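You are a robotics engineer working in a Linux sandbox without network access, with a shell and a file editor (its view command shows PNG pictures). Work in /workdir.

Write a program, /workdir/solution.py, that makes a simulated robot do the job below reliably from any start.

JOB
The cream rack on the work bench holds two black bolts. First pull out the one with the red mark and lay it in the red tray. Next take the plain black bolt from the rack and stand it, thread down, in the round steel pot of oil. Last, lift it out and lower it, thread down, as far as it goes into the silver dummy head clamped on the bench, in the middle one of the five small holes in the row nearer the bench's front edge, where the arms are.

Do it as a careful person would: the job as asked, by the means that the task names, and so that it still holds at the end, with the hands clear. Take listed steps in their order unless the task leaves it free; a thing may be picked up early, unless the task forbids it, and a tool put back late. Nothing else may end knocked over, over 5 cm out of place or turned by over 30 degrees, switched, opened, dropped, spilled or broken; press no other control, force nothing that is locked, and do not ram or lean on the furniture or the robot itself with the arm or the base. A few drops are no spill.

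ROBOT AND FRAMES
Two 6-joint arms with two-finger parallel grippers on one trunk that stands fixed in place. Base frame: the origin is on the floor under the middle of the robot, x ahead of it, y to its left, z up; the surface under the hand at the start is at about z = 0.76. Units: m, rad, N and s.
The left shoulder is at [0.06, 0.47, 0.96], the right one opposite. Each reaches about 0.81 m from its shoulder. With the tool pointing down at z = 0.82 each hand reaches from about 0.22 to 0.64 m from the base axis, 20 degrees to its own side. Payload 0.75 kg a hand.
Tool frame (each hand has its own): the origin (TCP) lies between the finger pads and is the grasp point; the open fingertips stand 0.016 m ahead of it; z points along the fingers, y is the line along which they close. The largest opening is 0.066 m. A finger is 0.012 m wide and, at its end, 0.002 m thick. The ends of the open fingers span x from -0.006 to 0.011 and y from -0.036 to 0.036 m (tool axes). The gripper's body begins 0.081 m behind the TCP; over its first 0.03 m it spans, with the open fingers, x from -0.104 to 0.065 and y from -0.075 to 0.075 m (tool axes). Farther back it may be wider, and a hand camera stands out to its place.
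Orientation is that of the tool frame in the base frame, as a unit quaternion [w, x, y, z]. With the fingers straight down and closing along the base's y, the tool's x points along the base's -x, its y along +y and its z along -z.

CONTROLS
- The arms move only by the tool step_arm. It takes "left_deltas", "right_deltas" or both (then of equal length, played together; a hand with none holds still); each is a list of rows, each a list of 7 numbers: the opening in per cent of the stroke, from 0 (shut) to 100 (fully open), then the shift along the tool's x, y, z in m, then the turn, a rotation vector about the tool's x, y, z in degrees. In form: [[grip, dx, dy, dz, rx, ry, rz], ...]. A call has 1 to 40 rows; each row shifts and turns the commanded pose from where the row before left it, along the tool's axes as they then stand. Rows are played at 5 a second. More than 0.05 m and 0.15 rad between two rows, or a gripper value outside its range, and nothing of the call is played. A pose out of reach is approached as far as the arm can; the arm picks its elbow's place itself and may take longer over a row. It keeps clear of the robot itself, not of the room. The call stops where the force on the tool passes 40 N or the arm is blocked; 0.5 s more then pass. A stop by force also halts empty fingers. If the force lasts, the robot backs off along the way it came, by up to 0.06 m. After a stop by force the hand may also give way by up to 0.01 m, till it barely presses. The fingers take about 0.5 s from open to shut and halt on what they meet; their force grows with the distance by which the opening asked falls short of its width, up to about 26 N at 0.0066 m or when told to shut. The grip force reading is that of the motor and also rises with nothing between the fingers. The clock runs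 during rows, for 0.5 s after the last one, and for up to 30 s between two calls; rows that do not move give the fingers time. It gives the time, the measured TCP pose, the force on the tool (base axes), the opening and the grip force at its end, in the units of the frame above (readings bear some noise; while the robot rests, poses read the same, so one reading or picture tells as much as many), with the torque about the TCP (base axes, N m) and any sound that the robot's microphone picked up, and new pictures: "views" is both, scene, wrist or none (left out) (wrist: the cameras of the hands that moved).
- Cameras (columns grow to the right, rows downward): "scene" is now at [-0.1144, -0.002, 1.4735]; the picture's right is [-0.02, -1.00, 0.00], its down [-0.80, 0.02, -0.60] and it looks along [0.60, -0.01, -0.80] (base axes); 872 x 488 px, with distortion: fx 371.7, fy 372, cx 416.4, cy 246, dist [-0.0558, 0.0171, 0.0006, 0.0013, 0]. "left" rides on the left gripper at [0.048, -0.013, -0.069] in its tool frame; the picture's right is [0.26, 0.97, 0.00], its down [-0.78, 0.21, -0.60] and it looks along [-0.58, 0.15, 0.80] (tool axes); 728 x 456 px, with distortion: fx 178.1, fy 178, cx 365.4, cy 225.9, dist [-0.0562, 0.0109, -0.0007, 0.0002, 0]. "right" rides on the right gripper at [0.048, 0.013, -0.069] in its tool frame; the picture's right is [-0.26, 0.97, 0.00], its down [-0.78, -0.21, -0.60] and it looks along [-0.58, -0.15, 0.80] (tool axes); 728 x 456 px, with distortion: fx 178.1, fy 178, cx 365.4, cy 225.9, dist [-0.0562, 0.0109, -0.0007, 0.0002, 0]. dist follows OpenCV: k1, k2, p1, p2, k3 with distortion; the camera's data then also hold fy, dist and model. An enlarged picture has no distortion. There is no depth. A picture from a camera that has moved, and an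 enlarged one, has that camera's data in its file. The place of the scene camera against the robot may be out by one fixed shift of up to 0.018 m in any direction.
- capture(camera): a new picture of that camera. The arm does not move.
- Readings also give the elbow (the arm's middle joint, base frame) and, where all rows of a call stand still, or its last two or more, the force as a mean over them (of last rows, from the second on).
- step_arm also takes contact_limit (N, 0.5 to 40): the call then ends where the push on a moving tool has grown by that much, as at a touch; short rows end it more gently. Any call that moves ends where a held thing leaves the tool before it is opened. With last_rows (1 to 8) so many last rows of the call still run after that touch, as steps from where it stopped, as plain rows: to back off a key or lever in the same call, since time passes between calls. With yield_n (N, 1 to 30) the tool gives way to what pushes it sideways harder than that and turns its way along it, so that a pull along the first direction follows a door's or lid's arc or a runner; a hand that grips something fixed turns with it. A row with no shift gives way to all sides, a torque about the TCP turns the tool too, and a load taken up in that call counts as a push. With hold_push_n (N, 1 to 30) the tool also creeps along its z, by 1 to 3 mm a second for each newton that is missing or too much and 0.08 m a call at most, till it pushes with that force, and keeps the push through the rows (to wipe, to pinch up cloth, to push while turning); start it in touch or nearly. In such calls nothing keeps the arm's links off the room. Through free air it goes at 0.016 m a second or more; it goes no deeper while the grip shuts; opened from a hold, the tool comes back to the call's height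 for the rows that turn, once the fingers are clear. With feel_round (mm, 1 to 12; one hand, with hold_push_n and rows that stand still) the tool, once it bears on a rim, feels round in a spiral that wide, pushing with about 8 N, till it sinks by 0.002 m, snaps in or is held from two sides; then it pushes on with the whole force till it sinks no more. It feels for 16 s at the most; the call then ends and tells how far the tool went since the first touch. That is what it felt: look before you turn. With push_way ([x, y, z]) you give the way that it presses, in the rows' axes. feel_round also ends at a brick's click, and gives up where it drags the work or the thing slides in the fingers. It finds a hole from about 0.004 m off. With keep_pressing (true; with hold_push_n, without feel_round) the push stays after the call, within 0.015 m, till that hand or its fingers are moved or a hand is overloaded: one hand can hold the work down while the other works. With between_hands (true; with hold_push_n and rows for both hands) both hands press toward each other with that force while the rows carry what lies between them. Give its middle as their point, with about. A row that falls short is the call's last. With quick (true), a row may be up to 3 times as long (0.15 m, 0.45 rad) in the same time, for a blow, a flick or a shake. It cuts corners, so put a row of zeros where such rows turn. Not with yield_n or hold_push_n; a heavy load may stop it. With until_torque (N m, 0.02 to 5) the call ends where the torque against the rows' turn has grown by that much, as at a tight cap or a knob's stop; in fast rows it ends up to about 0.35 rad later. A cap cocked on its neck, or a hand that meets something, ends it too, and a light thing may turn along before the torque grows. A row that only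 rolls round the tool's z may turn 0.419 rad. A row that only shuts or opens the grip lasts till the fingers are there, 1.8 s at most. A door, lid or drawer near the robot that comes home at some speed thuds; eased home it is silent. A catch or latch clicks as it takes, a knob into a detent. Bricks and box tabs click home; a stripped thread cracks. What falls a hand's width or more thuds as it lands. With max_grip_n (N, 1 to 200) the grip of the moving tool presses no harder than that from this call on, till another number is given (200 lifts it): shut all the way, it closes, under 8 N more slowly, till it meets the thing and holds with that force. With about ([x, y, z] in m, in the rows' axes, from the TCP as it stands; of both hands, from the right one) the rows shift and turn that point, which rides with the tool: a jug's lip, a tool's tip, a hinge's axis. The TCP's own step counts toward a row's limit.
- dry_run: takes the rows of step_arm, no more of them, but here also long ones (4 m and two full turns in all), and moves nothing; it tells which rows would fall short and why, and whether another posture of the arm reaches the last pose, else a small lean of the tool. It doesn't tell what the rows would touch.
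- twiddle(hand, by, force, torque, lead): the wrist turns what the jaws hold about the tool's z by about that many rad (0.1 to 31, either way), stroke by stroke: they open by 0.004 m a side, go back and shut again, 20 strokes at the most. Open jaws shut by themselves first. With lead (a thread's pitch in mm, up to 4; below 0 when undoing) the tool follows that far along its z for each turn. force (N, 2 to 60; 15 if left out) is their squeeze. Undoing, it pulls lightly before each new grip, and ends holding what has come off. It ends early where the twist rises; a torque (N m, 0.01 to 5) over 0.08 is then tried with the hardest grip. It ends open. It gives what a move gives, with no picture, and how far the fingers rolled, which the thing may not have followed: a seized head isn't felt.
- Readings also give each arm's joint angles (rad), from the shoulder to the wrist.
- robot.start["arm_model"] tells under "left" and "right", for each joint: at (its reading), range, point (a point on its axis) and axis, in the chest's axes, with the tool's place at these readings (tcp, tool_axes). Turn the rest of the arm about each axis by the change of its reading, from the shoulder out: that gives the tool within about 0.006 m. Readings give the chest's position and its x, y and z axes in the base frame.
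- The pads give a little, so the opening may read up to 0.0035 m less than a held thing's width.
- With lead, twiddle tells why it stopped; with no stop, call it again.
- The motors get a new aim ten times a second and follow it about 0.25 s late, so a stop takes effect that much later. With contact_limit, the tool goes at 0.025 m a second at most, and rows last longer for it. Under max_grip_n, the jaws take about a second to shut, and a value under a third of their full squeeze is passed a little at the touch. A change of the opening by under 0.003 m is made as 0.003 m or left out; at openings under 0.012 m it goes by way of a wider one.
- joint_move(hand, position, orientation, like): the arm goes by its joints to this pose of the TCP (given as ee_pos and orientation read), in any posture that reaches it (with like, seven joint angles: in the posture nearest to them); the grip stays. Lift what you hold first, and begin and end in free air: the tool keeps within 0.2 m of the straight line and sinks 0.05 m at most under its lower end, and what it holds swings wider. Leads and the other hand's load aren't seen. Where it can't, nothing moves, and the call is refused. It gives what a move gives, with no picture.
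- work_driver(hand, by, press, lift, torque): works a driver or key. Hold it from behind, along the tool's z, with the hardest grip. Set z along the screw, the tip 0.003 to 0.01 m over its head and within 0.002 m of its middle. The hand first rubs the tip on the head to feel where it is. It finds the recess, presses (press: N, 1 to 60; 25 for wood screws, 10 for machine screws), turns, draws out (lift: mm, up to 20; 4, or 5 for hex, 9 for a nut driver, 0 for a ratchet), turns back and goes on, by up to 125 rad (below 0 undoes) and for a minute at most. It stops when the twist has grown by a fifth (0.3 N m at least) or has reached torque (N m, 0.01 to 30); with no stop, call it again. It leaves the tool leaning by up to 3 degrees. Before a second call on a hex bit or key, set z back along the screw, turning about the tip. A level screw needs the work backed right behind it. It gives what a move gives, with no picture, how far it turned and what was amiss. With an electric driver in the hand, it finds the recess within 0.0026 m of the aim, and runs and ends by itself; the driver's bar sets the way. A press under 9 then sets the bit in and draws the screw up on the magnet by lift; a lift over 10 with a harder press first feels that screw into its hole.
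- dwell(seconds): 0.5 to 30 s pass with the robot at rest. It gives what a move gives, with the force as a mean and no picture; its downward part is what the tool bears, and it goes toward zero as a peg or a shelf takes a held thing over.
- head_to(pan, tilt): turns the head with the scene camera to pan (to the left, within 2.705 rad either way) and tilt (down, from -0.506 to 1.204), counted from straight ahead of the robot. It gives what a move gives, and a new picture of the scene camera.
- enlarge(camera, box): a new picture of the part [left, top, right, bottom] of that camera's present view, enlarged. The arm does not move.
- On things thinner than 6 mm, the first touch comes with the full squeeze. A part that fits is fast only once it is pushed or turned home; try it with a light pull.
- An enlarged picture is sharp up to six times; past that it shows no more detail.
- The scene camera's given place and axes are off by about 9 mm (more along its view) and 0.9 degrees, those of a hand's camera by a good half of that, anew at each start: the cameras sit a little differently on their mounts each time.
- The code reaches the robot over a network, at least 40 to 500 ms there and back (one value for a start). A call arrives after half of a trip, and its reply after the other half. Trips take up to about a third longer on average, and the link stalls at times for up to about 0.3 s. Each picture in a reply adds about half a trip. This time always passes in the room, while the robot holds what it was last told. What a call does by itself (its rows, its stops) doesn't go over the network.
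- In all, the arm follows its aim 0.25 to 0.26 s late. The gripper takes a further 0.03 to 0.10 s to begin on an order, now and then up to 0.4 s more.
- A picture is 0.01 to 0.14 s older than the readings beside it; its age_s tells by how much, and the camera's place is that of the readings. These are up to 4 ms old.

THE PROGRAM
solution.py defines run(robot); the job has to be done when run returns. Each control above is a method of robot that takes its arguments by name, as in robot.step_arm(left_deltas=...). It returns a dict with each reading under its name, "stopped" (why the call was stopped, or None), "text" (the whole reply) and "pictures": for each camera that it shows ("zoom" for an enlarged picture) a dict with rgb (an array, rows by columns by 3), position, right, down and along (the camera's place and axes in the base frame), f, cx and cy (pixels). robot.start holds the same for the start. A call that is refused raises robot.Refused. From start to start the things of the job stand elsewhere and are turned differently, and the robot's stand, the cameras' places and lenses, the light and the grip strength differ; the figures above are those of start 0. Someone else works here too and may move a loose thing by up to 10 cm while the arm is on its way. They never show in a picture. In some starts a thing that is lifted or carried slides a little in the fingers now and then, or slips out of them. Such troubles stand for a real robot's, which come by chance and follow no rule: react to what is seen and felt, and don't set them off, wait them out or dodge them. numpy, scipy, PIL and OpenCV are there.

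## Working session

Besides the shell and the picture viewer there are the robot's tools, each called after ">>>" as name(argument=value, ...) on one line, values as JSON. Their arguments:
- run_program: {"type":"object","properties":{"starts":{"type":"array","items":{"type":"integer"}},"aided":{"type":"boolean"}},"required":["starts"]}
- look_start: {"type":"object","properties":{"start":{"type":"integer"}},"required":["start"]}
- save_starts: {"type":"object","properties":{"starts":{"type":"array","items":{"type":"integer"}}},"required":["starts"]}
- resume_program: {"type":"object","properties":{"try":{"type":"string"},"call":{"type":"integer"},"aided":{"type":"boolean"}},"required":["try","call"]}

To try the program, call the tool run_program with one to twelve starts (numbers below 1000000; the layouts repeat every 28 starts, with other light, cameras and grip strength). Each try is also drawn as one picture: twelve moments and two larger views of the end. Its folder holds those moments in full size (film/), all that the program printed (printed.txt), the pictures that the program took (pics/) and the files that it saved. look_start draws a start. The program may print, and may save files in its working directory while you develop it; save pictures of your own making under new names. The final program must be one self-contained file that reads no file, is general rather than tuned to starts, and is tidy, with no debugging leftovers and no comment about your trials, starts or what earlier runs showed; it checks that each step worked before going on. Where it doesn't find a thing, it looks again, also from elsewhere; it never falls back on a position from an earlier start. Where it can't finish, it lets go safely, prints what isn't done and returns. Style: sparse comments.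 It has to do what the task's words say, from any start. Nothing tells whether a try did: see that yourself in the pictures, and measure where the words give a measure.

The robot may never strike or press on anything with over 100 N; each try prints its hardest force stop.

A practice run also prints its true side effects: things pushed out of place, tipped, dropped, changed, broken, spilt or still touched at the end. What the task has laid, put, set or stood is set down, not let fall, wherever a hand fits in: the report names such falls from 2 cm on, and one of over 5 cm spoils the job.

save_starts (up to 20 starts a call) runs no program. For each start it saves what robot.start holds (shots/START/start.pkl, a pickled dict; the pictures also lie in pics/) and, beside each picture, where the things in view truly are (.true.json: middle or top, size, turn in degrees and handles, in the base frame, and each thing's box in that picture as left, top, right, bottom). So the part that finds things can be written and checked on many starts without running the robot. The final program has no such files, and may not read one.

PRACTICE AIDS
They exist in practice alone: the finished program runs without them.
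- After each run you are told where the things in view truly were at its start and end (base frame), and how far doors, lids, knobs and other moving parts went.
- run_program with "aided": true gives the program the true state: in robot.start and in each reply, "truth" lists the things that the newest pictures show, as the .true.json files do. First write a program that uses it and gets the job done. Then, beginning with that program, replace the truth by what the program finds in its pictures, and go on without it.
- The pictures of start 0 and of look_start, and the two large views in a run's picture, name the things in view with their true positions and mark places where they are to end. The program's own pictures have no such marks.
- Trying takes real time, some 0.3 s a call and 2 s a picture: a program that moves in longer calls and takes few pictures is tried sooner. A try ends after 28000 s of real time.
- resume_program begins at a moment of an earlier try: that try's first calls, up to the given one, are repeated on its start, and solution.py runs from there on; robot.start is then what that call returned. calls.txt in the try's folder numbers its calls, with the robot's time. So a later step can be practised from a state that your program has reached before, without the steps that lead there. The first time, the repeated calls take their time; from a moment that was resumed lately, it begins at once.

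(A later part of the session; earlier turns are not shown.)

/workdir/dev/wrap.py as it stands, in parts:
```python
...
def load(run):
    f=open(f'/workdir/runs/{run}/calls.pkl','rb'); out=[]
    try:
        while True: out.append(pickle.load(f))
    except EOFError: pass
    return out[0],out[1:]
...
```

```bash
cd /workdir && cat dev/go.sh dev/ed.py dev/tracing.py dev/wrap.py dev/post.py dev/mont.py tmp/draw.py tmp/t_search.py; cat solution.py
```

```text
#!/bin/bash
# go.sh [RUN CALL]: write the dev stub
cd /workdir; bash dev/mk.sh
if [ -n "$1" ]; then R="wrap.Resume(robot,'$1',$2)"; else R=robot; fi
cat > solution.py <<F
import sys; sys.path.insert(0,'/workdir/dev')
import wrap, core, tracing
tracing.install()
def run(robot):
    core.run(wrap.Proxy($R))
F
def sub(f,a,b):
    f='/workdir/src/'+f; s=open(f).read(); assert s.count(a)==1,(f,a,s.count(a)); open(f,'w').write(s.replace(a,b))
def cut(f,a,b,new):
    f='/workdir/src/'+f; s=open(f).read(); assert s.count(a)==1,(f,a,s.count(a)); i=s.index(a); j=s.index(b,i+1) if b else len(s); open(f,'w').write(s[:i]+new+s[j:])
"""Dev only: logs what the job does, against the truth where there is one."""
import core, wrap, traceback, time
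from core import *
from wrap import log, mm, deg
def truth(c,b):
    t=getattr(c,'_truth',{}).get('red-marked reject bolt' if b.name.startswith('red') else 'head bolt')
    return '' if not t else 'truth(#%d) %s tilt %s'%(t[0],mm(t[1]['centre']),t[1]['tilt'])
def hook(cls,name,after,before=None):
    f=getattr(cls,name)
    def g(self,*a,**k):
        if before: before(self,*a,**k)
        r=f(self,*a,**k)
        if after: after(self,r,*a,**k)
        return r
    setattr(cls,name,g)
def N(c): return '#%d'%c.robot.n
def bs(b): return '%s centre %s tilt %s'%(b.name,mm(apply(b.pose,0.071*UP)),deg(np.arccos(np.clip(b.pose[2,2],-1,1))))+(' grip h %s slant %s ahead %s y %s'%(mm(grip_height(b.in_hand)),deg(np.arcsin(-b.in_hand[2,2])),mm(apply(b.in_hand,grip_height(b.in_hand)*UP)[2]),mm(b.in_hand[1,3])) if b.holder else '')
def install(M=core):
    def seen(c,r,*a,**k):
        c.__dict__.setdefault('_truth',{}).update({x['name']:(c.robot.n,x) for x in c.robot.last.get('truth',[])})
    hook(M.Cell,'look',seen)
    def mv(tag):
        def f(a,r,T,*x,**k):
            s=''
            if a.held: s='tip miss %s'%mm(apply(a.tool,a.held.in_hand[:3,3])-apply(T,a.held.in_hand[:3,3]))
            log(N(a.cell),'  ',tag,a.hand,mm(a.tool[:3,3]),'miss',mm(a.tool[:3,3]-T[:3,3]),deg(rotvec(a.tool[:3,:3]@T[:3,:3].T)),s,'F',a.force.round(),r or '')
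        return f
    hook(M.Arm,'glide',mv('glide')); hook(M.Arm,'ease',mv('ease'))
    hook(M.Arm,'grip',lambda a,r,o,**k:log(N(a.cell),'  grip',a.hand,o,'->',a.width))
    hook(M.Cell,'travel',lambda c,r,a,q:log(N(c),'  travel',a.hand,deg(a.q).round(),mm(a.tool[:3,3]).round()))
    hook(M.Cell,'learn',lambda c,r,v:log(N(c),'  learn',v.camera,r) if not r or c.bolts else None)
    hook(M.Handler,'measure',lambda c,r,b,*a,**k:log(N(c),'measure',r,np.round(M.measure_bolt.last,1),bs(b),truth(c,b)))
    def dump(c,bolt,views,spread=M.Handler.RESTING):
        import pickle,copy
        vs=[copy.copy(v) for v in views]
        for v in vs: v.__dict__.pop('tones',None)
        t=getattr(c,'_truth',{}).get('red-marked reject bolt' if bolt.name.startswith('red') else 'head bolt')
        with open('probs.pkl','ab') as f: pickle.dump(dict(n=c.robot.n,views=vs,prior=bolt.pose,held=bool(bolt.holder),spread=spread,truth=t),f)
    hook(M.Handler,'measure',None,dump)
    hook(M.Handler,'seize',lambda c,r,b,s:log(N(c),'seized',bs(b)),lambda c,b,s:log(N(c),'seize',s.hand,'cost %.1f'%s.cost,'h',mm(grip_height(s.in_hand)),'slant',deg(np.arcsin(-s.in_hand[2,2])),'az',deg(np.arctan2(s.tool[1,2],s.tool[0,2])),deg(s.q).round()))
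    hook(M.Job,'find',lambda c,r,n:log(N(c),'found',n,mm(getattr(c,n)[:2,3]),deg(np.arctan2(getattr(c,n)[1,0],getattr(c,n)[0,0])),[(x[0],x[1]['centre'],x[1]['yaw']) for k,x in c._truth.items() if k in ('red parts tray','steel oil pot') and n in k]))
    hook(M.Job,'find_bolts',lambda c,r:log(N(c),'bolts',[bs(b) for b in c.bolts.values()],'places',c.cal.x[:8]))
    for n in ('hand_over','pick_up','lay_in_tray','stand_in_pot','set_in_head'):
        hook(M.Job,n,None,lambda c,*a,n=n:log(N(c),'==',n,'t',c.reply['t']))
    fr=M.fit_resting
    def g(views,*a):
        r=fr(views,*a); log('  fit_resting',[v.camera for v in views],np.round(M.fit_resting.last,1),None if r is None else mm(apply(r,BOLT_ENDS)).round().tolist()); return r
    M.fit_resting=g
    hook(M.Handler,'search',lambda c,r,b:log(N(c),'searched',bs(b),truth(c,b)),lambda c,b:log(N(c),'== search',bs(b)))
    br=M.band_redness
    def f(*a): r=br(*a); log('redness',round(float(r),2)); return r
    M.band_redness=f
    init=M.Trouble.__init__
    def tr(self,*a): init(self,*a); log('TROUBLE',*a) if 'out of reach' not in a[0] else None
    M.Trouble.__init__=tr
import sys, pickle, time, numpy as np
class Proxy:
    def __init__(s, robot):
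        s._r=robot; s.start=robot.start; s.Refused=robot.Refused; s.n=0
        s.f=open('calls.pkl','wb'); pickle.dump(robot.start,s.f); s.last=robot.start
    def __getattr__(s,name):
        def call(**k):
            try: r=getattr(s._r,name)(**k)
            except s.Refused as e:
                pickle.dump((name,k,('refused',str(e))),s.f); s.f.flush(); log('REFUSED',name,e); raise
            s.n+=1; pickle.dump((name,k,r),s.f); s.f.flush(); s.last=r
            if r.get('stopped'): log('STOP #%d'%s.n,name,r['stopped'])
            return r
        return call
_log=None
def log(*a):
    global _log
    if _log is None: _log=open('log.txt','w',buffering=1)
    print(*a,file=_log)
np.set_printoptions(suppress=True,linewidth=200,precision=4)
def load(run):
    f=open(f'/workdir/runs/{run}/calls.pkl','rb'); out=[]
    try:
        while True: out.append(pickle.load(f))
    except EOFError: pass
    return out[0],out[1:]
class Replay:
    class Refused(Exception): pass
    def __init__(s,run):
        s.start,s.calls=load(run); s.n=0
    def __getattr__(s,name):
        def call(**k):
            n,kk,r=s.calls[s.n]
            assert n==name,(s.n,n,name)
            if isinstance(r,tuple): s.calls.pop(s.n); raise s.Refused(r[1])
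            s.n+=1; s.last=r
            return r
        return call

class Resume:
    """Replays the first n calls of a run, then goes on live."""
    def __init__(s,robot,run,n):
        s.rep=Replay(run); s.start=s.rep.start; s.Refused=s.rep.Refused=robot.Refused; s.robot=robot; s.upto=n
    def __getattr__(s,name):
        return getattr(s.rep if s.rep.n<s.upto else s.robot,name)
def deg(x): return (np.asarray(x)*180/np.pi).round(1)
def mm(x): return (np.asarray(x)*1000).round(1)
"""Rebuild calibration and views from any logged run."""
import sys, os, re; sys.path.insert(0,'/workdir/dev')
import core, wrap
from core import *; from wrap import *
class R:
    class Refused(Exception): pass
def shift(k):
    k%=28
    return (0.05 if k==16 else 0),(0.05 if k in (2,3,7,11,16,18,20) else 0.1 if k in (6,13,23,27) else 0)
class Post:
    def __init__(s,run):
        start,calls=load(run); s.calls=[c for c in calls if isinstance(c[2],dict)]
        r=R(); r.start=start; s.job=j=Job(r); dx,dy=shift(int(run.split('start')[1]))
        j.cal.x[:4]=0.63+dx,0.045+dy,HEAD_TOP,0; j.cal.x[4:8]=0.6+dx,-0.29+dy,RACK_TOP,0
        f=f'/workdir/tmp/cal_{run}.pkl'
        if os.path.exists(f): j.cal.x,j.cal.cov=pickle.load(open(f,'rb')); return
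        last=int(re.search(r'#(\d+) bolts',open(f'/workdir/runs/{run}/log.txt').read()).group(1))
        first=[n for n in range(1,last) if s.calls[n-1][0]=='enlarge'][2]
        for n in range(first,last+1):
            if s.calls[n-1][2]['pictures']: j.learn(s.view(n))
        pickle.dump((j.cal.x,j.cal.cov),open(f,'wb'))
    def at(s,n):
        j=s.job
        for m in range(n,0,-1):
            if s.calls[m-1][0] in('step_arm','dwell','joint_move','head_to'): j.reply=s.calls[m-1][2]; break
        for a in j.arms.values(): a.read()
    def view(s,n):
        s.at(n); j=s.job; name,k,r=s.calls[n-1]
        v=j.placed(View(k.get('camera','scene'),list(r['pictures'].values())[0]))
        v.arms=[p for a in j.arms.values() for p in a.boxes()]
        return v
    def truth(s,n,name): return next((t for t in s.calls[n-1][2].get('truth',[]) if t['name']==name),None)
import sys
sys.path.insert(0,'/workdir/dev')
from PIL import Image, ImageDraw
import wrap, numpy as np
def grid(ims,cols=2,out='/workdir/tmp/m.png',size=(728,456),labels=None):
    w,h=size; m=Image.new('RGB',(cols*w,-(-len(ims)//cols)*h))
    for i,im in enumerate(ims):
        im=Image.fromarray(im)
        if im.size[0]<800 and im.size[1]==456: im=im.rotate(180)
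        im=im.resize(size,Image.LANCZOS)
        if labels: ImageDraw.Draw(im).text((4,4),str(labels[i]),fill=(255,255,0))
        m.paste(im,((i%cols)*w,(i//cols)*h))
    m.save(out)
def pic(calls,n): return list(calls[int(n)-1][2]['pictures'].values())[0]
if __name__=='__main__':
    s,calls=wrap.load(sys.argv[1]); calls=[c for c in calls if isinstance(c[2],dict)]
    ns=sys.argv[2:]
    grid([np.asarray(pic(calls,n)['rgb']) for n in ns],labels=ns,cols=2 if len(ns)<7 else 3,size=(728,456) if len(ns)<7 else (560,350))
import sys; sys.path.insert(0,'/workdir/dev')
from core import *; from wrap import *
from PIL import Image
def draw(views,poses,out='/workdir/tmp/m.png',crop=True):
    ims=[]
    for v in views:
        im=v.rgb.copy(); uv=np.vstack([v.project(apply(T,[(0,0,0),(0,0,BOLT_LENGTH)])) for T in poses if T is not None])
        c=uv.mean(0); r=max(np.abs(uv-c).max()*1.3,40)
        if not crop: c=np.array(im.shape[1::-1])/2; r=c[0]
        s=350/r; M=np.array([[s,0,350-s*c[0]],[0,s,350-s*c[1]]])
        im=cv2.warpAffine(im,M,(700,700),flags=cv2.INTER_CUBIC)
        for T,col in zip(poses,((255,0,0),(0,255,0),(0,120,255),(255,255,0))):
            if T is None: continue
            mid=apply(T,np.r_[0,STATIONS,BOLT_LENGTH][:,None]*UP); side=unit(np.cross(T[:3,2],T[:3,3]-v.eye)); g=np.r_[0.004,GIRTH,0.008]
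            seen=v.sees(mid)
            for sg in (-1,1):
                for q,ok in zip(v.project(mid+sg*g[:,None]*side),seen):
                    cv2.circle(im,tuple(((q-c)*s+350).round().astype(int).tolist()),2,col,-1 if ok else 1)
        ims.append(im)
    Image.fromarray(np.hstack(ims)).save(out)
if __name__=='__main__':
    p=[p for p in pickle.load(open('tmp/p5.pkl','rb')) if p['n']==73][0]
    draw(p['views'],[measure_bolt(p['views'],p['prior'],0.08,(0.004,0.001,0.008,7*DEG,0.6*DEG)),measure_bolt(p['views'],p['prior'],0.075,(0.003,0.0008,0.006,6*DEG,0.6*DEG))])
import sys; sys.path[:0]=['/workdir/dev','/workdir/tmp']
from post import *; from draw import draw
p=Post('023_start10'); j=p.job
v=p.view(150); j.tray=find_tray(v.screen(j.fixtures(),[])); j.pot=find_pot(v); print(j.tray[:2,3],j.pot[:2,3])
red=Bolt('red-marked',measure_bolt([j.screened(v)],lying(j.tray[:3,3]-0.036*UP,-j.tray[:3,0]),(0.001,0.025,0.01,DEG,12*DEG)))
b=Bolt('plain',frame((0.417,-0.18,POT_FLOOR))); b.lost=True; j.bolts={'red-marked':red,'plain':b}
boxes=j.furniture(0); old=p.view(5)
for n in (138,150,162,174):
    t0=time.time(); v=j.screened(p.view(n),b); r=spot_bolt(v,old,boxes)
    print(n,np.round(fit_resting.last,1),None if r is None else mm(apply(r,BOLT_ENDS)).round().tolist(),round(time.time()-t0,1))
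    if r is None: continue
    for m in (111,123,155,160,143):
        vs=[j.screened(p.view(k),b) for k in (110,m)]
        T=triangulate_bolt(vs,v.eye,apply(r,BOLT_ENDS),boxes)
        print('   ',m,np.round(fit_resting.last,1),None if T is None else (mm(apply(T,0.071*UP)),deg(np.arccos(T[2,2]))))
        if n==138 and m==123: draw([v]+vs,[r,T])
import sys; sys.path.insert(0,'/workdir/dev')
import wrap, core, tracing
tracing.install()
def run(robot):
    core.run(wrap.Proxy(robot))
```

```bash
cd /workdir && cat dev/mk.sh && bash dev/go.sh
```

```text
#!/bin/bash
cd /workdir; cat src/[a-z]_*.py > dev/core.py
```

>>> run_program(starts=[9,10,14,15,16,17], aided=true)

```text
start 9: the program ran to its end; ended at 343 s after 167 calls; force stops 0; side effects: none; picture: runs/024_start9/film.png
truly, at the start (base frame, m): red-marked reject bolt middle [0.55, -0.312, 0.837], turned 48.0 degrees; reject tray top [0.388, 0.132, 0.764], turned -47.0 degrees; head bolt middle [0.5, -0.268, 0.837], turned -90.0 degrees; steel oil pot middle [0.363, -0.21, 0.79], turned 71.0 degrees; black run-in button middle [0.515, -0.402, 0.836], slid to -0.0 (shut 0.0, open 0.004); red parts tray middle [0.388, 0.132, 0.78], turned -47.0 degrees; green run-out button middle [0.515, -0.462, 0.836], slid to -0.0 (shut 0.0, open 0.004); bolt rack middle [0.6, -0.29, 0.79], turned -90.0 degrees; dummy head on the bench middle [0.63, 0.033, 0.843], turned -90.0 degrees; main switch middle [0.655, -0.432, 0.844], turned to 90.0 degrees (shut 0.0, open 90.0); right seat foot middle [0.52, 0.391, 0.89], slid to -0.0 (shut 0.0, open 0.003); red emergency stop button middle [0.75, -0.432, 0.857], slid to 0.0 (shut 0.0, open 0.008); fourth probe middle [0.52, 0.439, 0.845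], slid to -0.0 (shut 0.0, open 0.014)
truly, at the end (base frame, m): red-marked reject bolt middle [0.405, 0.155, 0.771], turned -144.0 degrees; reject tray top [0.388, 0.129, 0.764], turned -47.0 degrees; head bolt middle [0.582, 0.044, 0.843], turned -81.0 degrees; steel oil pot middle [0.363, -0.21, 0.79], turned 71.0 degrees; probe tool zero button middle [0.518, 0.403, 1.016], slid to -0.0 (shut 0.0, open 0.004); probe tool slide switch middle [0.518, 0.447, 1.016], slid to 0.0 (shut 0.0, open 0.012); multi-probe tool middle [0.531, 0.535, 0.973], turned -90.0 degrees; fourth probe middle [0.52, 0.439, 0.845], slid to -0.0 (shut 0.0, open 0.014); black run-in button middle [0.515, -0.402, 0.836], slid to -0.0 (shut 0.0, open 0.004); green run-out button middle [0.515, -0.462, 0.836], slid to -0.0 (shut 0.0, open 0.004); third probe middle [0.52, 0.535, 0.845], slid to -0.0 (shut 0.0, open 0.014); second probe middle [0.52, 0.631, 0.845], slid to -0.0 (shut 0.0, open 0.014); red parts tray middle [0.388, 0.129, 0.78], turned -47.0 degrees; main switch middle [0.655, -0.432, 0.844], turned to 90.0 degrees (shut 0.0, open 90.0)
truly, parts that move: black run-in button slides from 0 (shut) to 4 (open) mm: -0 at the start, -0 to -0 on the way, -0 at the end; green run-out button slides from 0 (shut) to 4 (open) mm: -0 at the start, -0 to -0 on the way, -0 at the end; main switch turns from 0 (shut) to 90 (open) degrees: 90 at the start, 90 to 90 on the way, 90 at the end; right seat foot slides from 0 (shut) to 3 (open) mm: -0 at the start, -0 to -0 on the way, -0 at the end; red emergency stop button slides from 0 (shut) to 8 (open) mm: 0 at the start, 0 to 0 on the way, 0 at the end; fourth probe slides from 0 (shut) to 14 (open) mm: -0 at the start, -0 to -0 on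 the way, -0 at the end; third probe slides from 0 (shut) to 14 (open) mm: -0 at the start, -0 to -0 on the way, -0 at the end; second probe slides from 0 (shut) to 14 (open) mm: -0 at the start, -0 to -0 on the way, -0 at the end
Done

start 10: the program ran to its end; ended at 389 s after 203 calls; force stops 0; side effects: none; picture: runs/024_start10/film.png
truly, at the start (base frame, m): red-marked reject bolt middle [0.55, -0.312, 0.837], turned 48.0 degrees; reject tray top [0.327, 0.067, 0.764], turned -105.0 degrees; head bolt middle [0.5, -0.268, 0.837], turned -90.0 degrees; steel oil pot middle [0.42, -0.184, 0.79], turned 8.0 degrees; red parts tray middle [0.327, 0.067, 0.78], turned -105.0 degrees; black run-in button middle [0.515, -0.402, 0.836], slid to -0.0 (shut 0.0, open 0.004); green run-out button middle [0.515, -0.462, 0.836], slid to -0.0 (shut 0.0, open 0.004); bolt rack middle [0.6, -0.29, 0.79], turned -90.0 degrees; main switch middle [0.655, -0.432, 0.844], turned to 90.0 degrees (shut 0.0, open 90.0); probe tool zero button middle [0.518, 0.403, 1.016], slid to -0.0 (shut 0.0, open 0.004); dummy head on the bench middle [0.63, 0.033, 0.843], turned -90.0 degrees; right seat foot middle [0.52, 0.391, 0.89], slid to -0.0 (shut 0.0, open 0.003)
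truly, at the end (base frame, m): red-marked reject bolt middle [0.328, 0.069, 0.771], turned -174.0 degrees; reject tray top [0.327, 0.067, 0.764], turned -105.0 degrees; head bolt middle [0.583, 0.044, 0.843], turned -14.0 degrees; steel oil pot middle [0.42, -0.183, 0.79], turned 7.0 degrees; probe tool zero button middle [0.518, 0.403, 1.016], slid to -0.0 (shut 0.0, open 0.004); probe tool slide switch middle [0.518, 0.447, 1.016], slid to 0.0 (shut 0.0, open 0.012); multi-probe tool middle [0.531, 0.535, 0.973], turned -90.0 degrees; fourth probe middle [0.52, 0.439, 0.845], slid to -0.0 (shut 0.0, open 0.014); black run-in button middle [0.515, -0.402, 0.836], slid to -0.0 (shut 0.0, open 0.004); green run-out button middle [0.515, -0.462, 0.836], slid to -0.0 (shut 0.0, open 0.004); fifth probe middle [0.52, 0.343, 0.845], slid to -0.0 (shut 0.0, open 0.014); third probe middle [0.52, 0.535, 0.845], slid to -0.0 (shut 0.0, open 0.014); second probe middle [0.52, 0.631, 0.845], slid to -0.0 (shut 0.0, open 0.014); main switch middle [0.655, -0.432, 0.844], turned to 90.0 degrees (shut 0.0, open 90.0)
truly, parts that move: black run-in button slides from 0 (shut) to 4 (open) mm: -0 at the start, -0 to -0 on the way, -0 at the end; green run-out button slides from 0 (shut) to 4 (open) mm: -0 at the start, -0 to -0 on the way, -0 at the end; main switch turns from 0 (shut) to 90 (open) degrees: 90 at the start, 90 to 90 on the way, 90 at the end; probe tool zero button slides from 0 (shut) to 4 (open) mm: -0 at the start, -0 to -0 on the way, -0 at the end; right seat foot slides from 0 (shut) to 3 (open) mm: -0 at the start, -0 to -0 on the way, -0 at the end; fourth probe slides from 0 (shut) to 14 (open) mm: -0 at the start, -0 to -0 on the way, -0 at the end;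 third probe slides from 0 (shut) to 14 (open) mm: -0 at the start, -0 to -0 on the way, -0 at the end; second probe slides from 0 (shut) to 14 (open) mm: -0 at the start, -0 to -0 on the way, -0 at the end
Trouble: the plain bolt is not where it was
Done

start 14: the program ran to its end; ended at 336 s after 178 calls; force stops 0; side effects: none; picture: runs/024_start14/film.png
truly, at the start (base frame, m): red-marked reject bolt middle [0.55, -0.312, 0.837], turned 48.0 degrees; reject tray top [0.379, 0.115, 0.764], turned 67.0 degrees; head bolt middle [0.5, -0.268, 0.837], turned -90.0 degrees; steel oil pot middle [0.407, -0.051, 0.79], turned -77.0 degrees; red parts tray middle [0.379, 0.115, 0.78], turned 67.0 degrees; black run-in button middle [0.515, -0.402, 0.836], slid to -0.0 (shut 0.0, open 0.004); green run-out button middle [0.515, -0.462, 0.836], slid to -0.0 (shut 0.0, open 0.004); bolt rack middle [0.6, -0.29, 0.79], turned -90.0 degrees; dummy head on the bench middle [0.63, 0.033, 0.843], turned -90.0 degrees; main switch middle [0.655, -0.432, 0.844], turned to 90.0 degrees (shut 0.0, open 90.0); right seat foot middle [0.52, 0.391, 0.89], slid to -0.0 (shut 0.0, open 0.003); probe tool slide switch middle [0.518, 0.447, 1.016], slid to 0.0 (shut 0.0, open 0.012); red emergency stop button middle [0.75, -0.432, 0.857], slid to 0.0 (shut 0.0, open 0.008)
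truly, at the end (base frame, m): red-marked reject bolt middle [0.38, 0.116, 0.771], turned 160.0 degrees; reject tray top [0.379, 0.115, 0.764], turned 67.0 degrees; head bolt middle [0.582, 0.045, 0.843], turned -46.0 degrees; steel oil pot middle [0.407, -0.051, 0.79], turned -77.0 degrees; probe tool zero button middle [0.518, 0.403, 1.016], slid to -0.0 (shut 0.0, open 0.004); probe tool slide switch middle [0.518, 0.447, 1.016], slid to 0.0 (shut 0.0, open 0.012); multi-probe tool middle [0.531, 0.535, 0.973], turned -90.0 degrees; right seat foot middle [0.52, 0.391, 0.89], slid to -0.0 (shut 0.0, open 0.003); fourth probe middle [0.52, 0.439, 0.845], slid to -0.0 (shut 0.0, open 0.014); black run-in button middle [0.515, -0.402, 0.836], slid to -0.0 (shut 0.0, open 0.004); green run-out button middle [0.515, -0.462, 0.836], slid to -0.0 (shut 0.0, open 0.004); third probe middle [0.52, 0.535, 0.845], slid to -0.0 (shut 0.0, open 0.014); second probe middle [0.52, 0.631, 0.845], slid to -0.0 (shut 0.0, open 0.014); main switch middle [0.655, -0.432, 0.844], turned to 90.0 degrees (shut 0.0, open 90.0)
truly, parts that move: black run-in button slides from 0 (shut) to 4 (open) mm: -0 at the start, -0 to -0 on the way, -0 at the end; green run-out button slides from 0 (shut) to 4 (open) mm: -0 at the start, -0 to -0 on the way, -0 at the end; main switch turns from 0 (shut) to 90 (open) degrees: 90 at the start, 90 to 90 on the way, 90 at the end; right seat foot slides from 0 (shut) to 3 (open) mm: -0 at the start, -0 to -0 on the way, -0 at the end; probe tool slide switch slides from 0 (shut) to 12 (open) mm: 0 at the start, 0 to 0 on the way, 0 at the end; red emergency stop button slides from 0 (shut) to 8 (open) mm: 0 at the start, 0 to 0 on the way, 0 at the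 end; fourth probe slides from 0 (shut) to 14 (open) mm: -0 at the start, -0 to -0 on the way, -0 at the end; third probe slides from 0 (shut) to 14 (open) mm: -0 at the start, -0 to -0 on the way, -0 at the end
Done

start 15: the program ran to its end; ended at 402 s after 188 calls; force stops 0; side effects: none; picture: runs/024_start15/film.png
truly, at the start (base frame, m): red-marked reject bolt middle [0.55, -0.312, 0.837], turned 48.0 degrees; reject tray top [0.321, 0.224, 0.764], turned 0.0 degrees; head bolt middle [0.5, -0.268, 0.837], turned -90.0 degrees; steel oil pot middle [0.305, -0.255, 0.79], turned 57.0 degrees; black run-in button middle [0.515, -0.403, 0.836], slid to -0.0 (shut 0.0, open 0.004); red parts tray middle [0.321, 0.224, 0.78], turned 0.0 degrees; dummy head on the bench middle [0.63, 0.033, 0.843], turned -90.0 degrees; green run-out button middle [0.515, -0.463, 0.836], slid to -0.0 (shut 0.0, open 0.004); bolt rack middle [0.6, -0.29, 0.79], turned -90.0 degrees; main switch middle [0.655, -0.433, 0.844], turned to 90.0 degrees (shut 0.0, open 90.0); probe tool zero button middle [0.518, 0.403, 1.016], slid to -0.0 (shut 0.0, open 0.004); right seat foot middle [0.52, 0.391, 0.89], slid to -0.0 (shut 0.0, open 0.003)
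truly, at the end (base frame, m): red-marked reject bolt middle [0.316, 0.224, 0.771], turned 92.0 degrees; reject tray top [0.321, 0.224, 0.764], turned 0.0 degrees; head bolt middle [0.582, 0.044, 0.843], turned -78.0 degrees; steel oil pot middle [0.305, -0.255, 0.79], turned 57.0 degrees; probe tool zero button middle [0.518, 0.403, 1.016], slid to -0.0 (shut 0.0, open 0.004); probe tool slide switch middle [0.518, 0.447, 1.016], slid to 0.0 (shut 0.0, open 0.012); multi-probe tool middle [0.531, 0.535, 0.973], turned -90.0 degrees; black run-in button middle [0.515, -0.403, 0.836], slid to -0.0 (shut 0.0, open 0.004); green run-out button middle [0.515, -0.463, 0.836], slid to -0.0 (shut 0.0, open 0.004); fourth probe middle [0.52, 0.439, 0.845], slid to -0.0 (shut 0.0, open 0.014); third probe middle [0.52, 0.535, 0.845], slid to -0.0 (shut 0.0, open 0.014); red parts tray middle [0.321, 0.224, 0.78], turned 0.0 degrees; second probe middle [0.52, 0.631, 0.845], slid to -0.0 (shut 0.0, open 0.014); main switch middle [0.655, -0.433, 0.844], turned to 90.0 degrees (shut 0.0, open 90.0)
truly, parts that move: black run-in button slides from 0 (shut) to 4 (open) mm: -0 at the start, -0 to -0 on the way, -0 at the end; green run-out button slides from 0 (shut) to 4 (open) mm: -0 at the start, -0 to -0 on the way, -0 at the end; main switch turns from 0 (shut) to 90 (open) degrees: 90 at the start, 90 to 90 on the way, 90 at the end; probe tool zero button slides from 0 (shut) to 4 (open) mm: -0 at the start, -0 to -0 on the way, -0 at the end; right seat foot slides from 0 (shut) to 3 (open) mm: -0 at the start, -0 to -0 on the way, -0 at the end; probe tool slide switch slides from 0 (shut) to 12 (open) mm: 0 at the start, 0 to 0 on the way, 0 at the end; fourth probe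 slides from 0 (shut) to 14 (open) mm: -0 at the start, -0 to -0 on the way, -0 at the end; third probe slides from 0 (shut) to 14 (open) mm: -0 at the start, -0 to -0 on the way, -0 at the end
Done

start 16: the program ran to its end; ended at 384 s after 166 calls; force stops 0; side effects: none; picture: runs/024_start16/film.png
truly, at the start (base frame, m): red-marked reject bolt middle [0.6, -0.262, 0.837], turned 48.0 degrees; reject tray top [0.323, 0.113, 0.764], turned -62.0 degrees; head bolt middle [0.55, -0.218, 0.837], turned -90.0 degrees; steel oil pot middle [0.353, -0.111, 0.79], turned -21.0 degrees; red parts tray middle [0.323, 0.113, 0.78], turned -62.0 degrees; black run-in button middle [0.565, -0.353, 0.836], slid to -0.0 (shut 0.0, open 0.004); green run-out button middle [0.565, -0.413, 0.836], slid to -0.0 (shut 0.0, open 0.004); bolt rack middle [0.65, -0.24, 0.79], turned -90.0 degrees; main switch middle [0.705, -0.383, 0.844], turned to 90.0 degrees (shut 0.0, open 90.0)
truly, at the end (base frame, m): red-marked reject bolt middle [0.324, 0.117, 0.771], turned -149.0 degrees; reject tray top [0.323, 0.113, 0.764], turned -62.0 degrees; head bolt middle [0.632, 0.095, 0.843], turned -11.0 degrees; steel oil pot middle [0.353, -0.111, 0.79], turned -21.0 degrees; probe tool zero button middle [0.568, 0.453, 1.016], slid to -0.0 (shut 0.0, open 0.004); probe tool slide switch middle [0.568, 0.497, 1.016], slid to 0.0 (shut 0.0, open 0.012); multi-probe tool middle [0.581, 0.585, 0.973], turned -90.0 degrees; green run-out button middle [0.565, -0.413, 0.836], slid to -0.0 (shut 0.0, open 0.004); fourth probe middle [0.57, 0.489, 0.845], slid to -0.0 (shut 0.0, open 0.014); black run-in button middle [0.565, -0.353, 0.836], slid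 to -0.0 (shut 0.0, open 0.004); third probe middle [0.57, 0.585, 0.845], slid to -0.0 (shut 0.0, open 0.014)
truly, parts that move: black run-in button slides from 0 (shut) to 4 (open) mm: -0 at the start, -0 to -0 on the way, -0 at the end; green run-out button slides from 0 (shut) to 4 (open) mm: -0 at the start, -0 to -0 on the way, -0 at the end; main switch turns from 0 (shut) to 90 (open) degrees: 90 at the start, 90 to 90 on the way, 90 at the end; probe tool zero button slides from 0 (shut) to 4 (open) mm: -0 at the start, -0 to -0 on the way, -0 at the end; probe tool slide switch slides from 0 (shut) to 12 (open) mm: 0 at the start, 0 to 0 on the way, 0 at the end; fourth probe slides from 0 (shut) to 14 (open) mm: -0 at the start, -0 to -0 on the way, -0 at the end; third probe slides from 0 (shut) to 14 (open) mm: -0 at the start, -0 to -0 on the way, -0 at the end; red emergency stop button slides from 0 (shut) to 8 (open) mm: 0 at the start, 0 to 0 on the way, 0 at the end
Done

start 17: the program ran to its end; ended at 365 s after 181 calls; force stops 0; side effects: none; picture: runs/024_start17/film.png
truly, at the start (base frame, m): red-marked reject bolt middle [0.55, -0.312, 0.837], turned 48.0 degrees; reject tray top [0.31, 0.197, 0.764], turned -16.0 degrees; head bolt middle [0.5, -0.268, 0.837], turned -90.0 degrees; steel oil pot middle [0.307, -0.096, 0.79], turned -141.0 degrees; black run-in button middle [0.515, -0.403, 0.836], slid to -0.0 (shut 0.0, open 0.004); red parts tray middle [0.31, 0.197, 0.78], turned -16.0 degrees; green run-out button middle [0.515, -0.463, 0.836], slid to -0.0 (shut 0.0, open 0.004); bolt rack middle [0.6, -0.29, 0.79], turned -90.0 degrees; dummy head on the bench middle [0.63, 0.033, 0.843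], turned -90.0 degrees; main switch middle [0.655, -0.433, 0.844], turned to 90.0 degrees (shut 0.0, open 90.0)
truly, at the end (base frame, m): red-marked reject bolt middle [0.307, 0.197, 0.771], turned 76.0 degrees; reject tray top [0.31, 0.197, 0.764], turned -16.0 degrees; head bolt middle [0.582, 0.045, 0.843], turned -21.0 degrees; steel oil pot middle [0.307, -0.096, 0.79], turned -141.0 degrees; probe tool zero button middle [0.518, 0.403, 1.016], slid to -0.0 (shut 0.0, open 0.004); probe tool slide switch middle [0.518, 0.447, 1.016], slid to 0.0 (shut 0.0, open 0.012); multi-probe tool middle [0.531, 0.535, 0.973], turned -90.0 degrees; fourth probe middle [0.52, 0.439, 0.845], slid to -0.0 (shut 0.0, open 0.014); black run-in button middle [0.515, -0.403, 0.836], slid to -0.0 (shut 0.0, open 0.004); green run-out button middle [0.515, -0.463, 0.836], slid to -0.0 (shut 0.0, open 0.004); third probe middle [0.52, 0.535, 0.845], slid to -0.0 (shut 0.0, open 0.014); red parts tray middle [0.31, 0.197, 0.78], turned -16.0 degrees; second probe middle [0.52, 0.631, 0.845], slid to -0.0 (shut 0.0, open 0.014); main switch middle [0.655, -0.433, 0.844], turned to 90.0 degrees (shut 0.0, open 90.0)
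truly, parts that move: black run-in button slides from 0 (shut) to 4 (open) mm: -0 at the start, -0 to -0 on the way, -0 at the end; green run-out button slides from 0 (shut) to 4 (open) mm: -0 at the start, -0 to -0 on the way, -0 at the end; main switch turns from 0 (shut) to 90 (open) degrees: 90 at the start, 90 to 90 on the way, 90 at the end; probe tool slide switch slides from 0 (shut) to 12 (open) mm: 0 at the start, 0 to 0 on the way, 0 at the end; fourth probe slides from 0 (shut) to 14 (open) mm: -0 at the start, -0 to -0 on the way, -0 at the end; third probe slides from 0 (shut) to 14 (open) mm: -0 at the start, -0 to -0 on the way, -0 at the end; probe tool zero button slides from 0 (shut) to 4 (open) mm: -0 at the start, -0 to -0 on the way, -0 at the end; second probe slides from 0 (shut) to 14 (open) mm: -0 at the start, -0 to -0 on the way, -0 at the end
Done
```

```bash
cd /workdir && sed -n '/== stand_in_pot/,$p' runs/024_start10/log.txt | cut -c1-220
```

```text
#100 == stand_in_pot t 189.9
#100 == pick_up t 189.9
#100 seize right cost 1.8 h 103.1 slant 50.0 az 60.0 [ 14.  20. 112.  60.  33. -94.]
#101   grip right 0.028 -> 0.0279
#104   travel right [ 10.  11. 116.  54.  36. -87.] [ 477. -298.  908.]
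#107 measure True [18.9 30. ] plain centre [ 494.8 -268.1  837.1] tilt 0.3 truth(#107) [ 500. -268.  837.] tilt 0
#108    ease right [ 480.1 -292.8  900.3] miss [-0.3 -0.2  0.6] [ 0.1  0.2 -0.2]  F [-12.  -4.   3.] 
#109    glide right [ 494.5 -270.3  868.6] miss [ 1.1  0.  -0.5] [-0.  -0.2 -0.1]  F [-13.  -4.   4.] 
#110   grip right 0 -> 0.0093
#110 seized plain centre [ 495.3 -268.4  837.1] tilt 0.5 grip h 102.6 slant 50.2 ahead 0.9 y 0.0
#111    glide right [ 493.5 -269.2  947.8] miss [-0.9  0.3 -2.9] [-0.1  0.2  0.2] tip miss [-1.3  0.2 -2.9] F [ -1.   0. -11.] 
#113   travel right [ 28.   5. 113.  44.  37. -69.] [ 413. -186.  956.]
#116 measure True [20.2 39. ] plain centre [ 414.1 -180.6  905.7] tilt 5.1 grip h 121.1 slant 45.1 ahead 7.0 y 0.3 truth(#116) [ 420. -181.  908.] tilt 5
#117 found pot [ 414.2 -183.8] 0.0 [(117, [0.42, -0.184, 0.79], 8.0)]
#119   travel right [ 22.   6. 110.  52.  48. -85.] [ 415. -194.  976.]
#122 measure True [23.1 40. ] plain centre [ 415.  -184.4  925.4] tilt 2.1 grip h 121.4 slant 43.1 ahead 8.6 y 0.6 truth(#122) [ 420. -185.  926.] tilt 2
#123 found pot [ 414.3 -184.2] 0.0 [(123, [0.42, -0.184, 0.79], 8.0)]
#124    glide right [ 412.8 -197.   910.7] miss [-0.8 -1.   0.3] [-0.5  0.2 -0.1] tip miss [-1.1 -2.   0.2] F [2. 0. 6.] 
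#125    ease right [ 413.8 -197.1  896.4] miss [ 0.2 -1.1 -1. ] [0.1 0.  0.3] tip miss [ 0.1 -0.9 -0.9] F [-0. -1.  3.] 
#126    glide right [ 413.4 -194.4  887.1] miss [-0.1  1.7  2.7] [ 0.5 -0.2 -0. ] tip miss [0.3 2.7 2.8] F [ 2. -1.  8.] 
#127   grip right 0.016 -> 0.0159
#129   grip right 0.028 -> 0.0279
#130    glide right [ 405.  -230.2  917.6] miss [-1.5  1.   0.4] [ 0.1 -0.   0.2]  F [12.  6. -5.] 
#132 found pot [ 414.2 -184. ] 0.0 [(132, [0.42, -0.183, 0.79], 7.0)]
#135 measure False [ 4.3 46. ] plain centre [ 414.6 -181.5  835. ] tilt 0.0 truth(#135) [ 419. -205.  813.] tilt 49
#136 measure False [ 3.9 19. ] plain centre [ 414.6 -181.5  835. ] tilt 0.0 truth(#136) [ 419. -205.  813.] tilt 49
#138   travel right [ 12. -29. 110.   0.  89.   0.] [ 287. -424. 1099.]
#140 measure True [ 4.6 18. ] plain centre [ 411.1 -159.5  834.9] tilt 0.7 truth(#140) [ 419. -205.  813.] tilt 49
#140 == set_in_head t 257.4
#140 == pick_up t 257.4
#140 seize left cost 5.2 h 110.3 slant 35.0 az -79.9 [-55.  56.  52. -45.  28.  57.]
#141   grip left 0.028 -> 0.0279
#143   travel left [-54.  45.  68. -52.  25.  66.] [ 404. -116.  900.]
#146 measure False [ 6.4 34. ] plain centre [ 411.1 -159.5  834.9] tilt 0.7 truth(#146) [ 419. -205.  813.] tilt 49
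TROUBLE the plain bolt is not where it was
#148   travel left [-12. -29. 111.  -0.  89.  -0.] [ 285.  420. 1097.]
#149 found tray [323.   65.5] 74.4 [(146, [0.327, 0.067, 0.78], -105.0)]
#150 found pot [ 415.6 -184.8] 0.0 [(150, [0.42, -0.183, 0.79], 7.0)]
#152 measure True [13.6 25. ] red-marked centre [324.5  68.5 769.9] tilt 87.5 truth(#152) [328.  69. 771.] tilt 88
#152 == search plain centre [ 411.1 -159.5  834.9] tilt 0.7
  fit_resting ['scene'] [11.4 25. ] [[432.0, -177.0, 765.0], [388.0, -245.0, 882.0]]
#155   grip right 0.066 -> 0.066
#157   travel right [36.  4. 99.  0. 67. -0.] [ 384. -232.  990.]
#161   travel right [ 12. -29. 110.  -0.  89.   0.] [ 287. -423. 1099.]
  fit_resting ['scene', 'right'] [20.9 43.6] [[429.0, -164.0, 759.0], [404.0, -256.0, 865.0]]
#161 searched plain centre [ 416.5 -210.1  811.9] tilt 41.7 truth(#159) [ 419. -205.  813.] tilt 49
#161 == set_in_head t 301.8
#161 == pick_up t 301.8
#161 seize right cost 6.9 h 115.5 slant 30.0 az 12.5 [ 52.  29. 142.  41. -67.  37.]
#162   grip right 0.028 -> 0.0279
#165   travel right [ 59.  24. 150.  49. -71.  40.] [ 354. -248.  859.]
#168 measure True [16.2 32. ] plain centre [ 415.7 -207.1  811.3] tilt 45.4 truth(#168) [ 419. -205.  813.] tilt 49
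#169    ease right [ 363.4 -248.   852.9] miss [-0.  -0.3  0.1] [ 0.1  0.  -0.1]  F [-6. -5.  8.] 
#170    glide right [ 401.9 -237.3  843.6] miss [ 1.5 -0.1  1.9] [ 0.1  0.  -0. ]  F [-8. -5.  6.] 
#171    glide right [ 364.5 -247.1  853.3] miss [1.  0.6 0.5] [ 0.3 -0.3 -0.6]  F [  6.   6. -14.] 
#172    ease right [ 362.8 -248.1  851.2] miss [-0.6 -0.4 -1.5] [-0.  -0.1 -0.2]  F [-6. -6.  8.] 
#173    glide right [ 400.  -236.   842.6] miss [-0.4  1.2  0.9] [-0.1 -0.1  0.3]  F [-7. -4.  7.] 
#174   grip right 0 -> 0.0093
#174 seized plain centre [ 415.7 -206.2  812.1] tilt 45.3 grip h 115.3 slant 30.1 ahead 8.0 y -0.0
#175    glide right [ 395.5 -257.7  930.7] miss [ 0.5 -0.1 -0.8] [-0.3  0.1 -0.1] tip miss [ 0.5 -0.5 -1.2] F [  7.   8. -12.] 
#177   travel right [ 40.  46.  46.  31.  33. -34.] [ 574.   36. 1012.]
#180 measure True [23.8 35. ] plain centre [575.3  41.4 966.9] tilt 4.1 grip h 115.3 slant 26.6 ahead 7.8 y 1.4 truth(#180) [582.  43. 967.] tilt 5
#181    ease right [575.   36.5 992.5] miss [ 0.2  0.1 -4.9] [-0.6  0.2 -0. ] tip miss [-0.2 -1.2 -5. ] F [4. 4. 5.] 
#182    ease right [574.1  35.  994.4] miss [-0.6 -1.4 -3. ] [-0.3  0.1 -0.1] tip miss [-0.8 -2.  -3. ] F [5. 3. 5.] 
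#183    ease right [574.5  36.3 996.1] miss [-0.3 -0.1 -1.2] [-0.1  0.2 -0. ] tip miss [-0.7 -0.3 -1.2] F [5. 4. 5.] 
#186   learn scene True
#186   learn right True
#186 measure True [25.7 37. ] plain centre [580.   46.  949.9] tilt 0.6 grip h 116.5 slant 26.5 ahead 9.8 y 1.2 truth(#186) [584.  46. 952.] tilt 1
#187    ease right [573.4  33.8 997.3] miss [ 0.4 -0.7 -1.3] [-0.2  0.1 -0. ] tip miss [ 0.2 -1.1 -1.3] F [-1. -3.  3.] 
#188    ease right [573.2  35.  999.7] miss [0.1 0.5 1.1] [ 0.  -0.1 -0. ] tip miss [0.3 0.6 1.1] F [5. 4. 5.] 
#191   learn scene True
#191   learn right True
#191 measure True [25.5 36. ] plain centre [577.9  44.1 954.7] tilt 0.1 grip h 114.3 slant 26.4 ahead 9.1 y 1.3 truth(#191) [582.  45. 954.] tilt 0
#192    glide right [573.4  34.3 980.3] miss [-0.3 -0.6 -0.1] [ 0.1 -0.   0.1] tip miss [-0.2 -0.4 -0.1] F [4. 4. 4.] 
#193    glide right [574.   34.1 948.7] miss [ 0.3 -0.8  0.3] [-0.1 -0.  -0. ] tip miss [ 0.3 -1.   0.3] F [-1. -1.  4.] 
#194    glide right [573.   34.7 919.6] miss [-0.8 -0.3  1.2] [ 0.2 -0.3  0.3] tip miss [-0.2  0.2  1.2] F [3. 3. 4.] 
#195    glide right [573.5  34.3 902.1] miss [-0.2 -0.6 -0.1] [-0.1  0.1  0.1] tip miss [-0.3 -0.8 -0.1] F [-13.  -9.   5.] 
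#196   grip right 0.028 -> 0.0279
#198   grip right 0.036 -> 0.036
#199    glide right [553.1  -4.8 927.1] miss [ 0.8 -0.1  2.7] [ 0.5 -0.7 -0.3]  F [13. 14. -8.] 
#201   travel right [ 12. -30. 111.   0.  89.  -0.] [ 284. -423. 1098.]
#203 measure True [5. 7.] plain centre [578.1  43.8 840.5] tilt 0.2 truth(#203) [583.  44. 843.] tilt 0
```

```bash
cd /workdir && for r in runs/02[1-4]_start*; do echo "$r: $(sed -n '/== stand_in_pot/,/== set_in_head/p' $r/log.txt | grep -B1 'grip .* 0.016' | head -1 | cut -c1-170) || $(sed -n '/== stand_in_pot/,/== set_in_head/p' $r/log.txt | grep 'measure.*grip h' | tail -1 | sed 's/.*tilt \([0-9.]*\) grip/tilt \1/; s/truth.*tilt/truth/')"; done
```

```text
runs/021_start1: #90    glide right [ 353.6 -271.6  860.4] miss [0.9 0.5 1.7] [ 0.3 -0.2 -0.2] tip miss [1.2 1.1 1.7] F [1. 1. 9.]  || tilt 0.6 h 97.2 slant 34.6 ahead 2.7 y 0.8 truth 1
runs/021_start2: #103    glide right [ 344.9 -205.7  879.1] miss [0.8 1.7 4.4] [ 0.4 -0.4  0.1] tip miss [1.5 2.6 4.5] F [-0. -1. 11.]  || tilt 0.7 h 113.2 slant 29.1 ahead 3.6 y 1.4 truth 1
runs/021_start3: #109    glide right [ 289.5 -134.7  860.4] miss [0.3 1.5 3.3] [ 0.5 -0.2  0.2] tip miss [0.7 2.3 3.4] F [0. 2. 9.]  || tilt 1.3 h 95.6 slant 34.2 ahead 3.1 y 0.7 truth 1
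runs/021_start4: #84    glide right [ 441.2 -118.6  867.8] miss [-0.9 -0.1 -0.9] [-0.2 -0.1  0.4] tip miss [-0.8 -0.5 -0.9] F [-1. -2.  5.]  || tilt 1.5 h 107.2 slant 48.4 ahead 2.4 y 1.1 truth 1
runs/022_start2: #108    glide right [ 350.  -208.4  882.2] miss [-0.3  0.5  2.5] [0.3 0.3 0.3] tip miss [-0.9  1.1  2.6] F [ 2. -1.  9.]  || tilt 0.3 h 118.2 slant 45.8 ahead 6.3 y 1.7 truth 1
runs/022_start5: #141    glide right [402.1  -3.5 867.8] miss [-0.2  0.3  0.7] [-0.   0.2 -0.4] tip miss [-0.6  0.3  0.7] F [3. 0. 5.]  || tilt 1.5 h 105.7 slant 48.5 ahead 1.8 y -0.5 truth 2
runs/022_start6: #120    glide right [417.4  32.  885.3] miss [2.2 0.9 4.2] [ 0.7 -0.2 -0.7] tip miss [2.8 2.3 4.4] F [8. 7. 8.]  || tilt 0.8 h 119.6 slant 44.3 ahead 7.5 y 1.4 truth 1
runs/022_start7: #114    glide right [400.1  51.2 867.8] miss [0.6 1.3 1.9] [ 0.3 -0.   0.1] tip miss [0.6 1.9 1.9] F [2. 0. 6.]  || tilt 0.1 h 104.5 slant 49.3 ahead 1.7 y -0.1 truth 0
runs/023_start10: #102    glide right [ 416.7 -184.8  867.7] miss [1.5 0.7 1.8] [ 0.4 -0.2 -0.2] tip miss [1.9 1.4 1.8] F [ 3. -0.  8.]  || tilt 1.1 h 104.5 slant 48.8 ahead 2.2 y 1.0 truth 0
runs/023_start11: #113    glide right [ 367.  -108.8  867.2] miss [-0.3 -0.4  1.1] [ 0.3 -0.1  0.2] tip miss [-0.2  0.   1.1] F [3. 1. 7.]  || tilt 0.2 h 104.6 slant 49.8 ahead 1.0 y 0.3 truth 0
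runs/023_start12: #113    glide right [ 301.9 -260.4  860. ] miss [0.  1.5 1.7] [ 0.5 -0.2  0. ] tip miss [0.3 2.4 1.7] F [3. 0. 9.]  || tilt 0.4 h 96.7 slant 35.6 ahead 1.2 y 1.0 truth 0
runs/023_start13: #96    glide right [301.3  -2.3 866.3] miss [-0.3  0.7  0.9] [0.1 0.  0.4] tip miss [-0.4  0.8  0.9] F [2. 3. 7.]  || tilt 0.1 h 103.9 slant 50.2 ahead 1.8 y 0.5 truth 1
runs/023_start8: #103    glide right [ 301.3 -237.3  878.2] miss [0.9 0.8 1.1] [ 0.1 -0.   0.2] tip miss [0.9 1.  1.1] F [-0.  1.  8.]  || tilt 0.2 h 115.6 slant 33.2 ahead 3.2 y 0.8 truth 0
runs/023_start9: #96    glide right [ 366.7 -208.7  859.3] miss [ 1.1 -0.3  1.1] [-0.2 -0.3 -0.2] tip miss [ 1.6 -0.6  1.1] F [3. 0. 8.]  || tilt 0.9 h 96.7 slant 35.3 ahead 1.1 y -1.1 truth 2
runs/024_start10: #126    glide right [ 413.4 -194.4  887.1] miss [-0.1  1.7  2.7] [ 0.5 -0.2 -0. ] tip miss [0.3 2.7 2.8] F [ 2. -1.  8.]  || tilt 2.1 h 121.4 slant 43.1 ahead 8.6 y 0.6 truth 2
runs/024_start14: #126    glide right [402.9 -62.  883.5] miss [0.2 0.1 0.9] [ 0.1 -0.2  0.3] tip miss [0.6 0.3 0.9] F [3. 1. 7.]  || tilt 0.9 h 119.6 slant 46.1 ahead 7.0 y 0.9 truth 1
runs/024_start15: #141    glide right [ 306.4 -258.6  865.5] miss [-0.   0.5  0.3] [ 0.3 -0.1  0.2] tip miss [0.1 1.  0.3] F [2. 3. 8.]  || tilt 0.9 h 102.2 slant 34.5 ahead 1.0 y -0.7 truth 1
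runs/024_start16: #123    glide right [ 356.3 -112.5  866.4] miss [0.8 1.  0.5] [-0.1 -0.2  0.4] tip miss [1.1 0.8 0.5] F [2. 0. 6.]  || tilt 0.6 h 102.9 slant 49.5 ahead 2.7 y 0.7 truth 1
runs/024_start17: #139    glide right [310.  -98.3 860.8] miss [ 0.5 -0.3  1.7] [ 0.2  0.1 -0.3] tip miss [0.4 0.  1.8] F [2. 2. 7.]  || tilt 0.3 h 96.0 slant 35.1 ahead 1.7 y 0.3 truth 0
runs/024_start9: #121    glide right [ 366.9 -207.3  859.5] miss [ 0.1 -0.2 -0.1] [-0.1  0.2 -0.3] tip miss [-0.2 -0.3 -0.1] F [-4. -0.  6.]  || tilt 0.5 h 96.6 slant 34.9 ahead 1.6 y -1.3 truth 1
```

```bash
cd /workdir && sed -n 120,131p runs/024_start10/calls.txt | cut -c1-200; cat > solution.py <<'F'
import sys; sys.path.insert(0,'/workdir/dev')
import wrap
def run(robot):
    s,calls=wrap.load('024_start10'); calls=[c for c in calls if isinstance(c[2],dict)]
    def show(tag):
        r=robot.capture(camera='right')
        print(tag,[(t['centre'],t['tilt']) for t in r['truth'] if t['name'] in('head bolt',)])
        robot.enlarge(camera='scene',box=[440,190,640,302])
    show('before')
    for n in range(125,131):
        name,k,_=calls[n-1]
        r=getattr(robot,name)(**k)
        show('%d %s %s %s'%(n,r['right_ee_pos'],r['right_width'],r['right_contact_force']))
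F
```

```text
120 228.4 s dwell
121 228.5 s enlarge
122 228.9 s enlarge
123 230.3 s enlarge
124 233.4 s step_arm
125 235.9 s step_arm
126 237.7 s step_arm
127 239.1 s step_arm
128 241.3 s dwell
129 242.5 s step_arm
130 244.3 s step_arm
131 244.5 s enlarge
```

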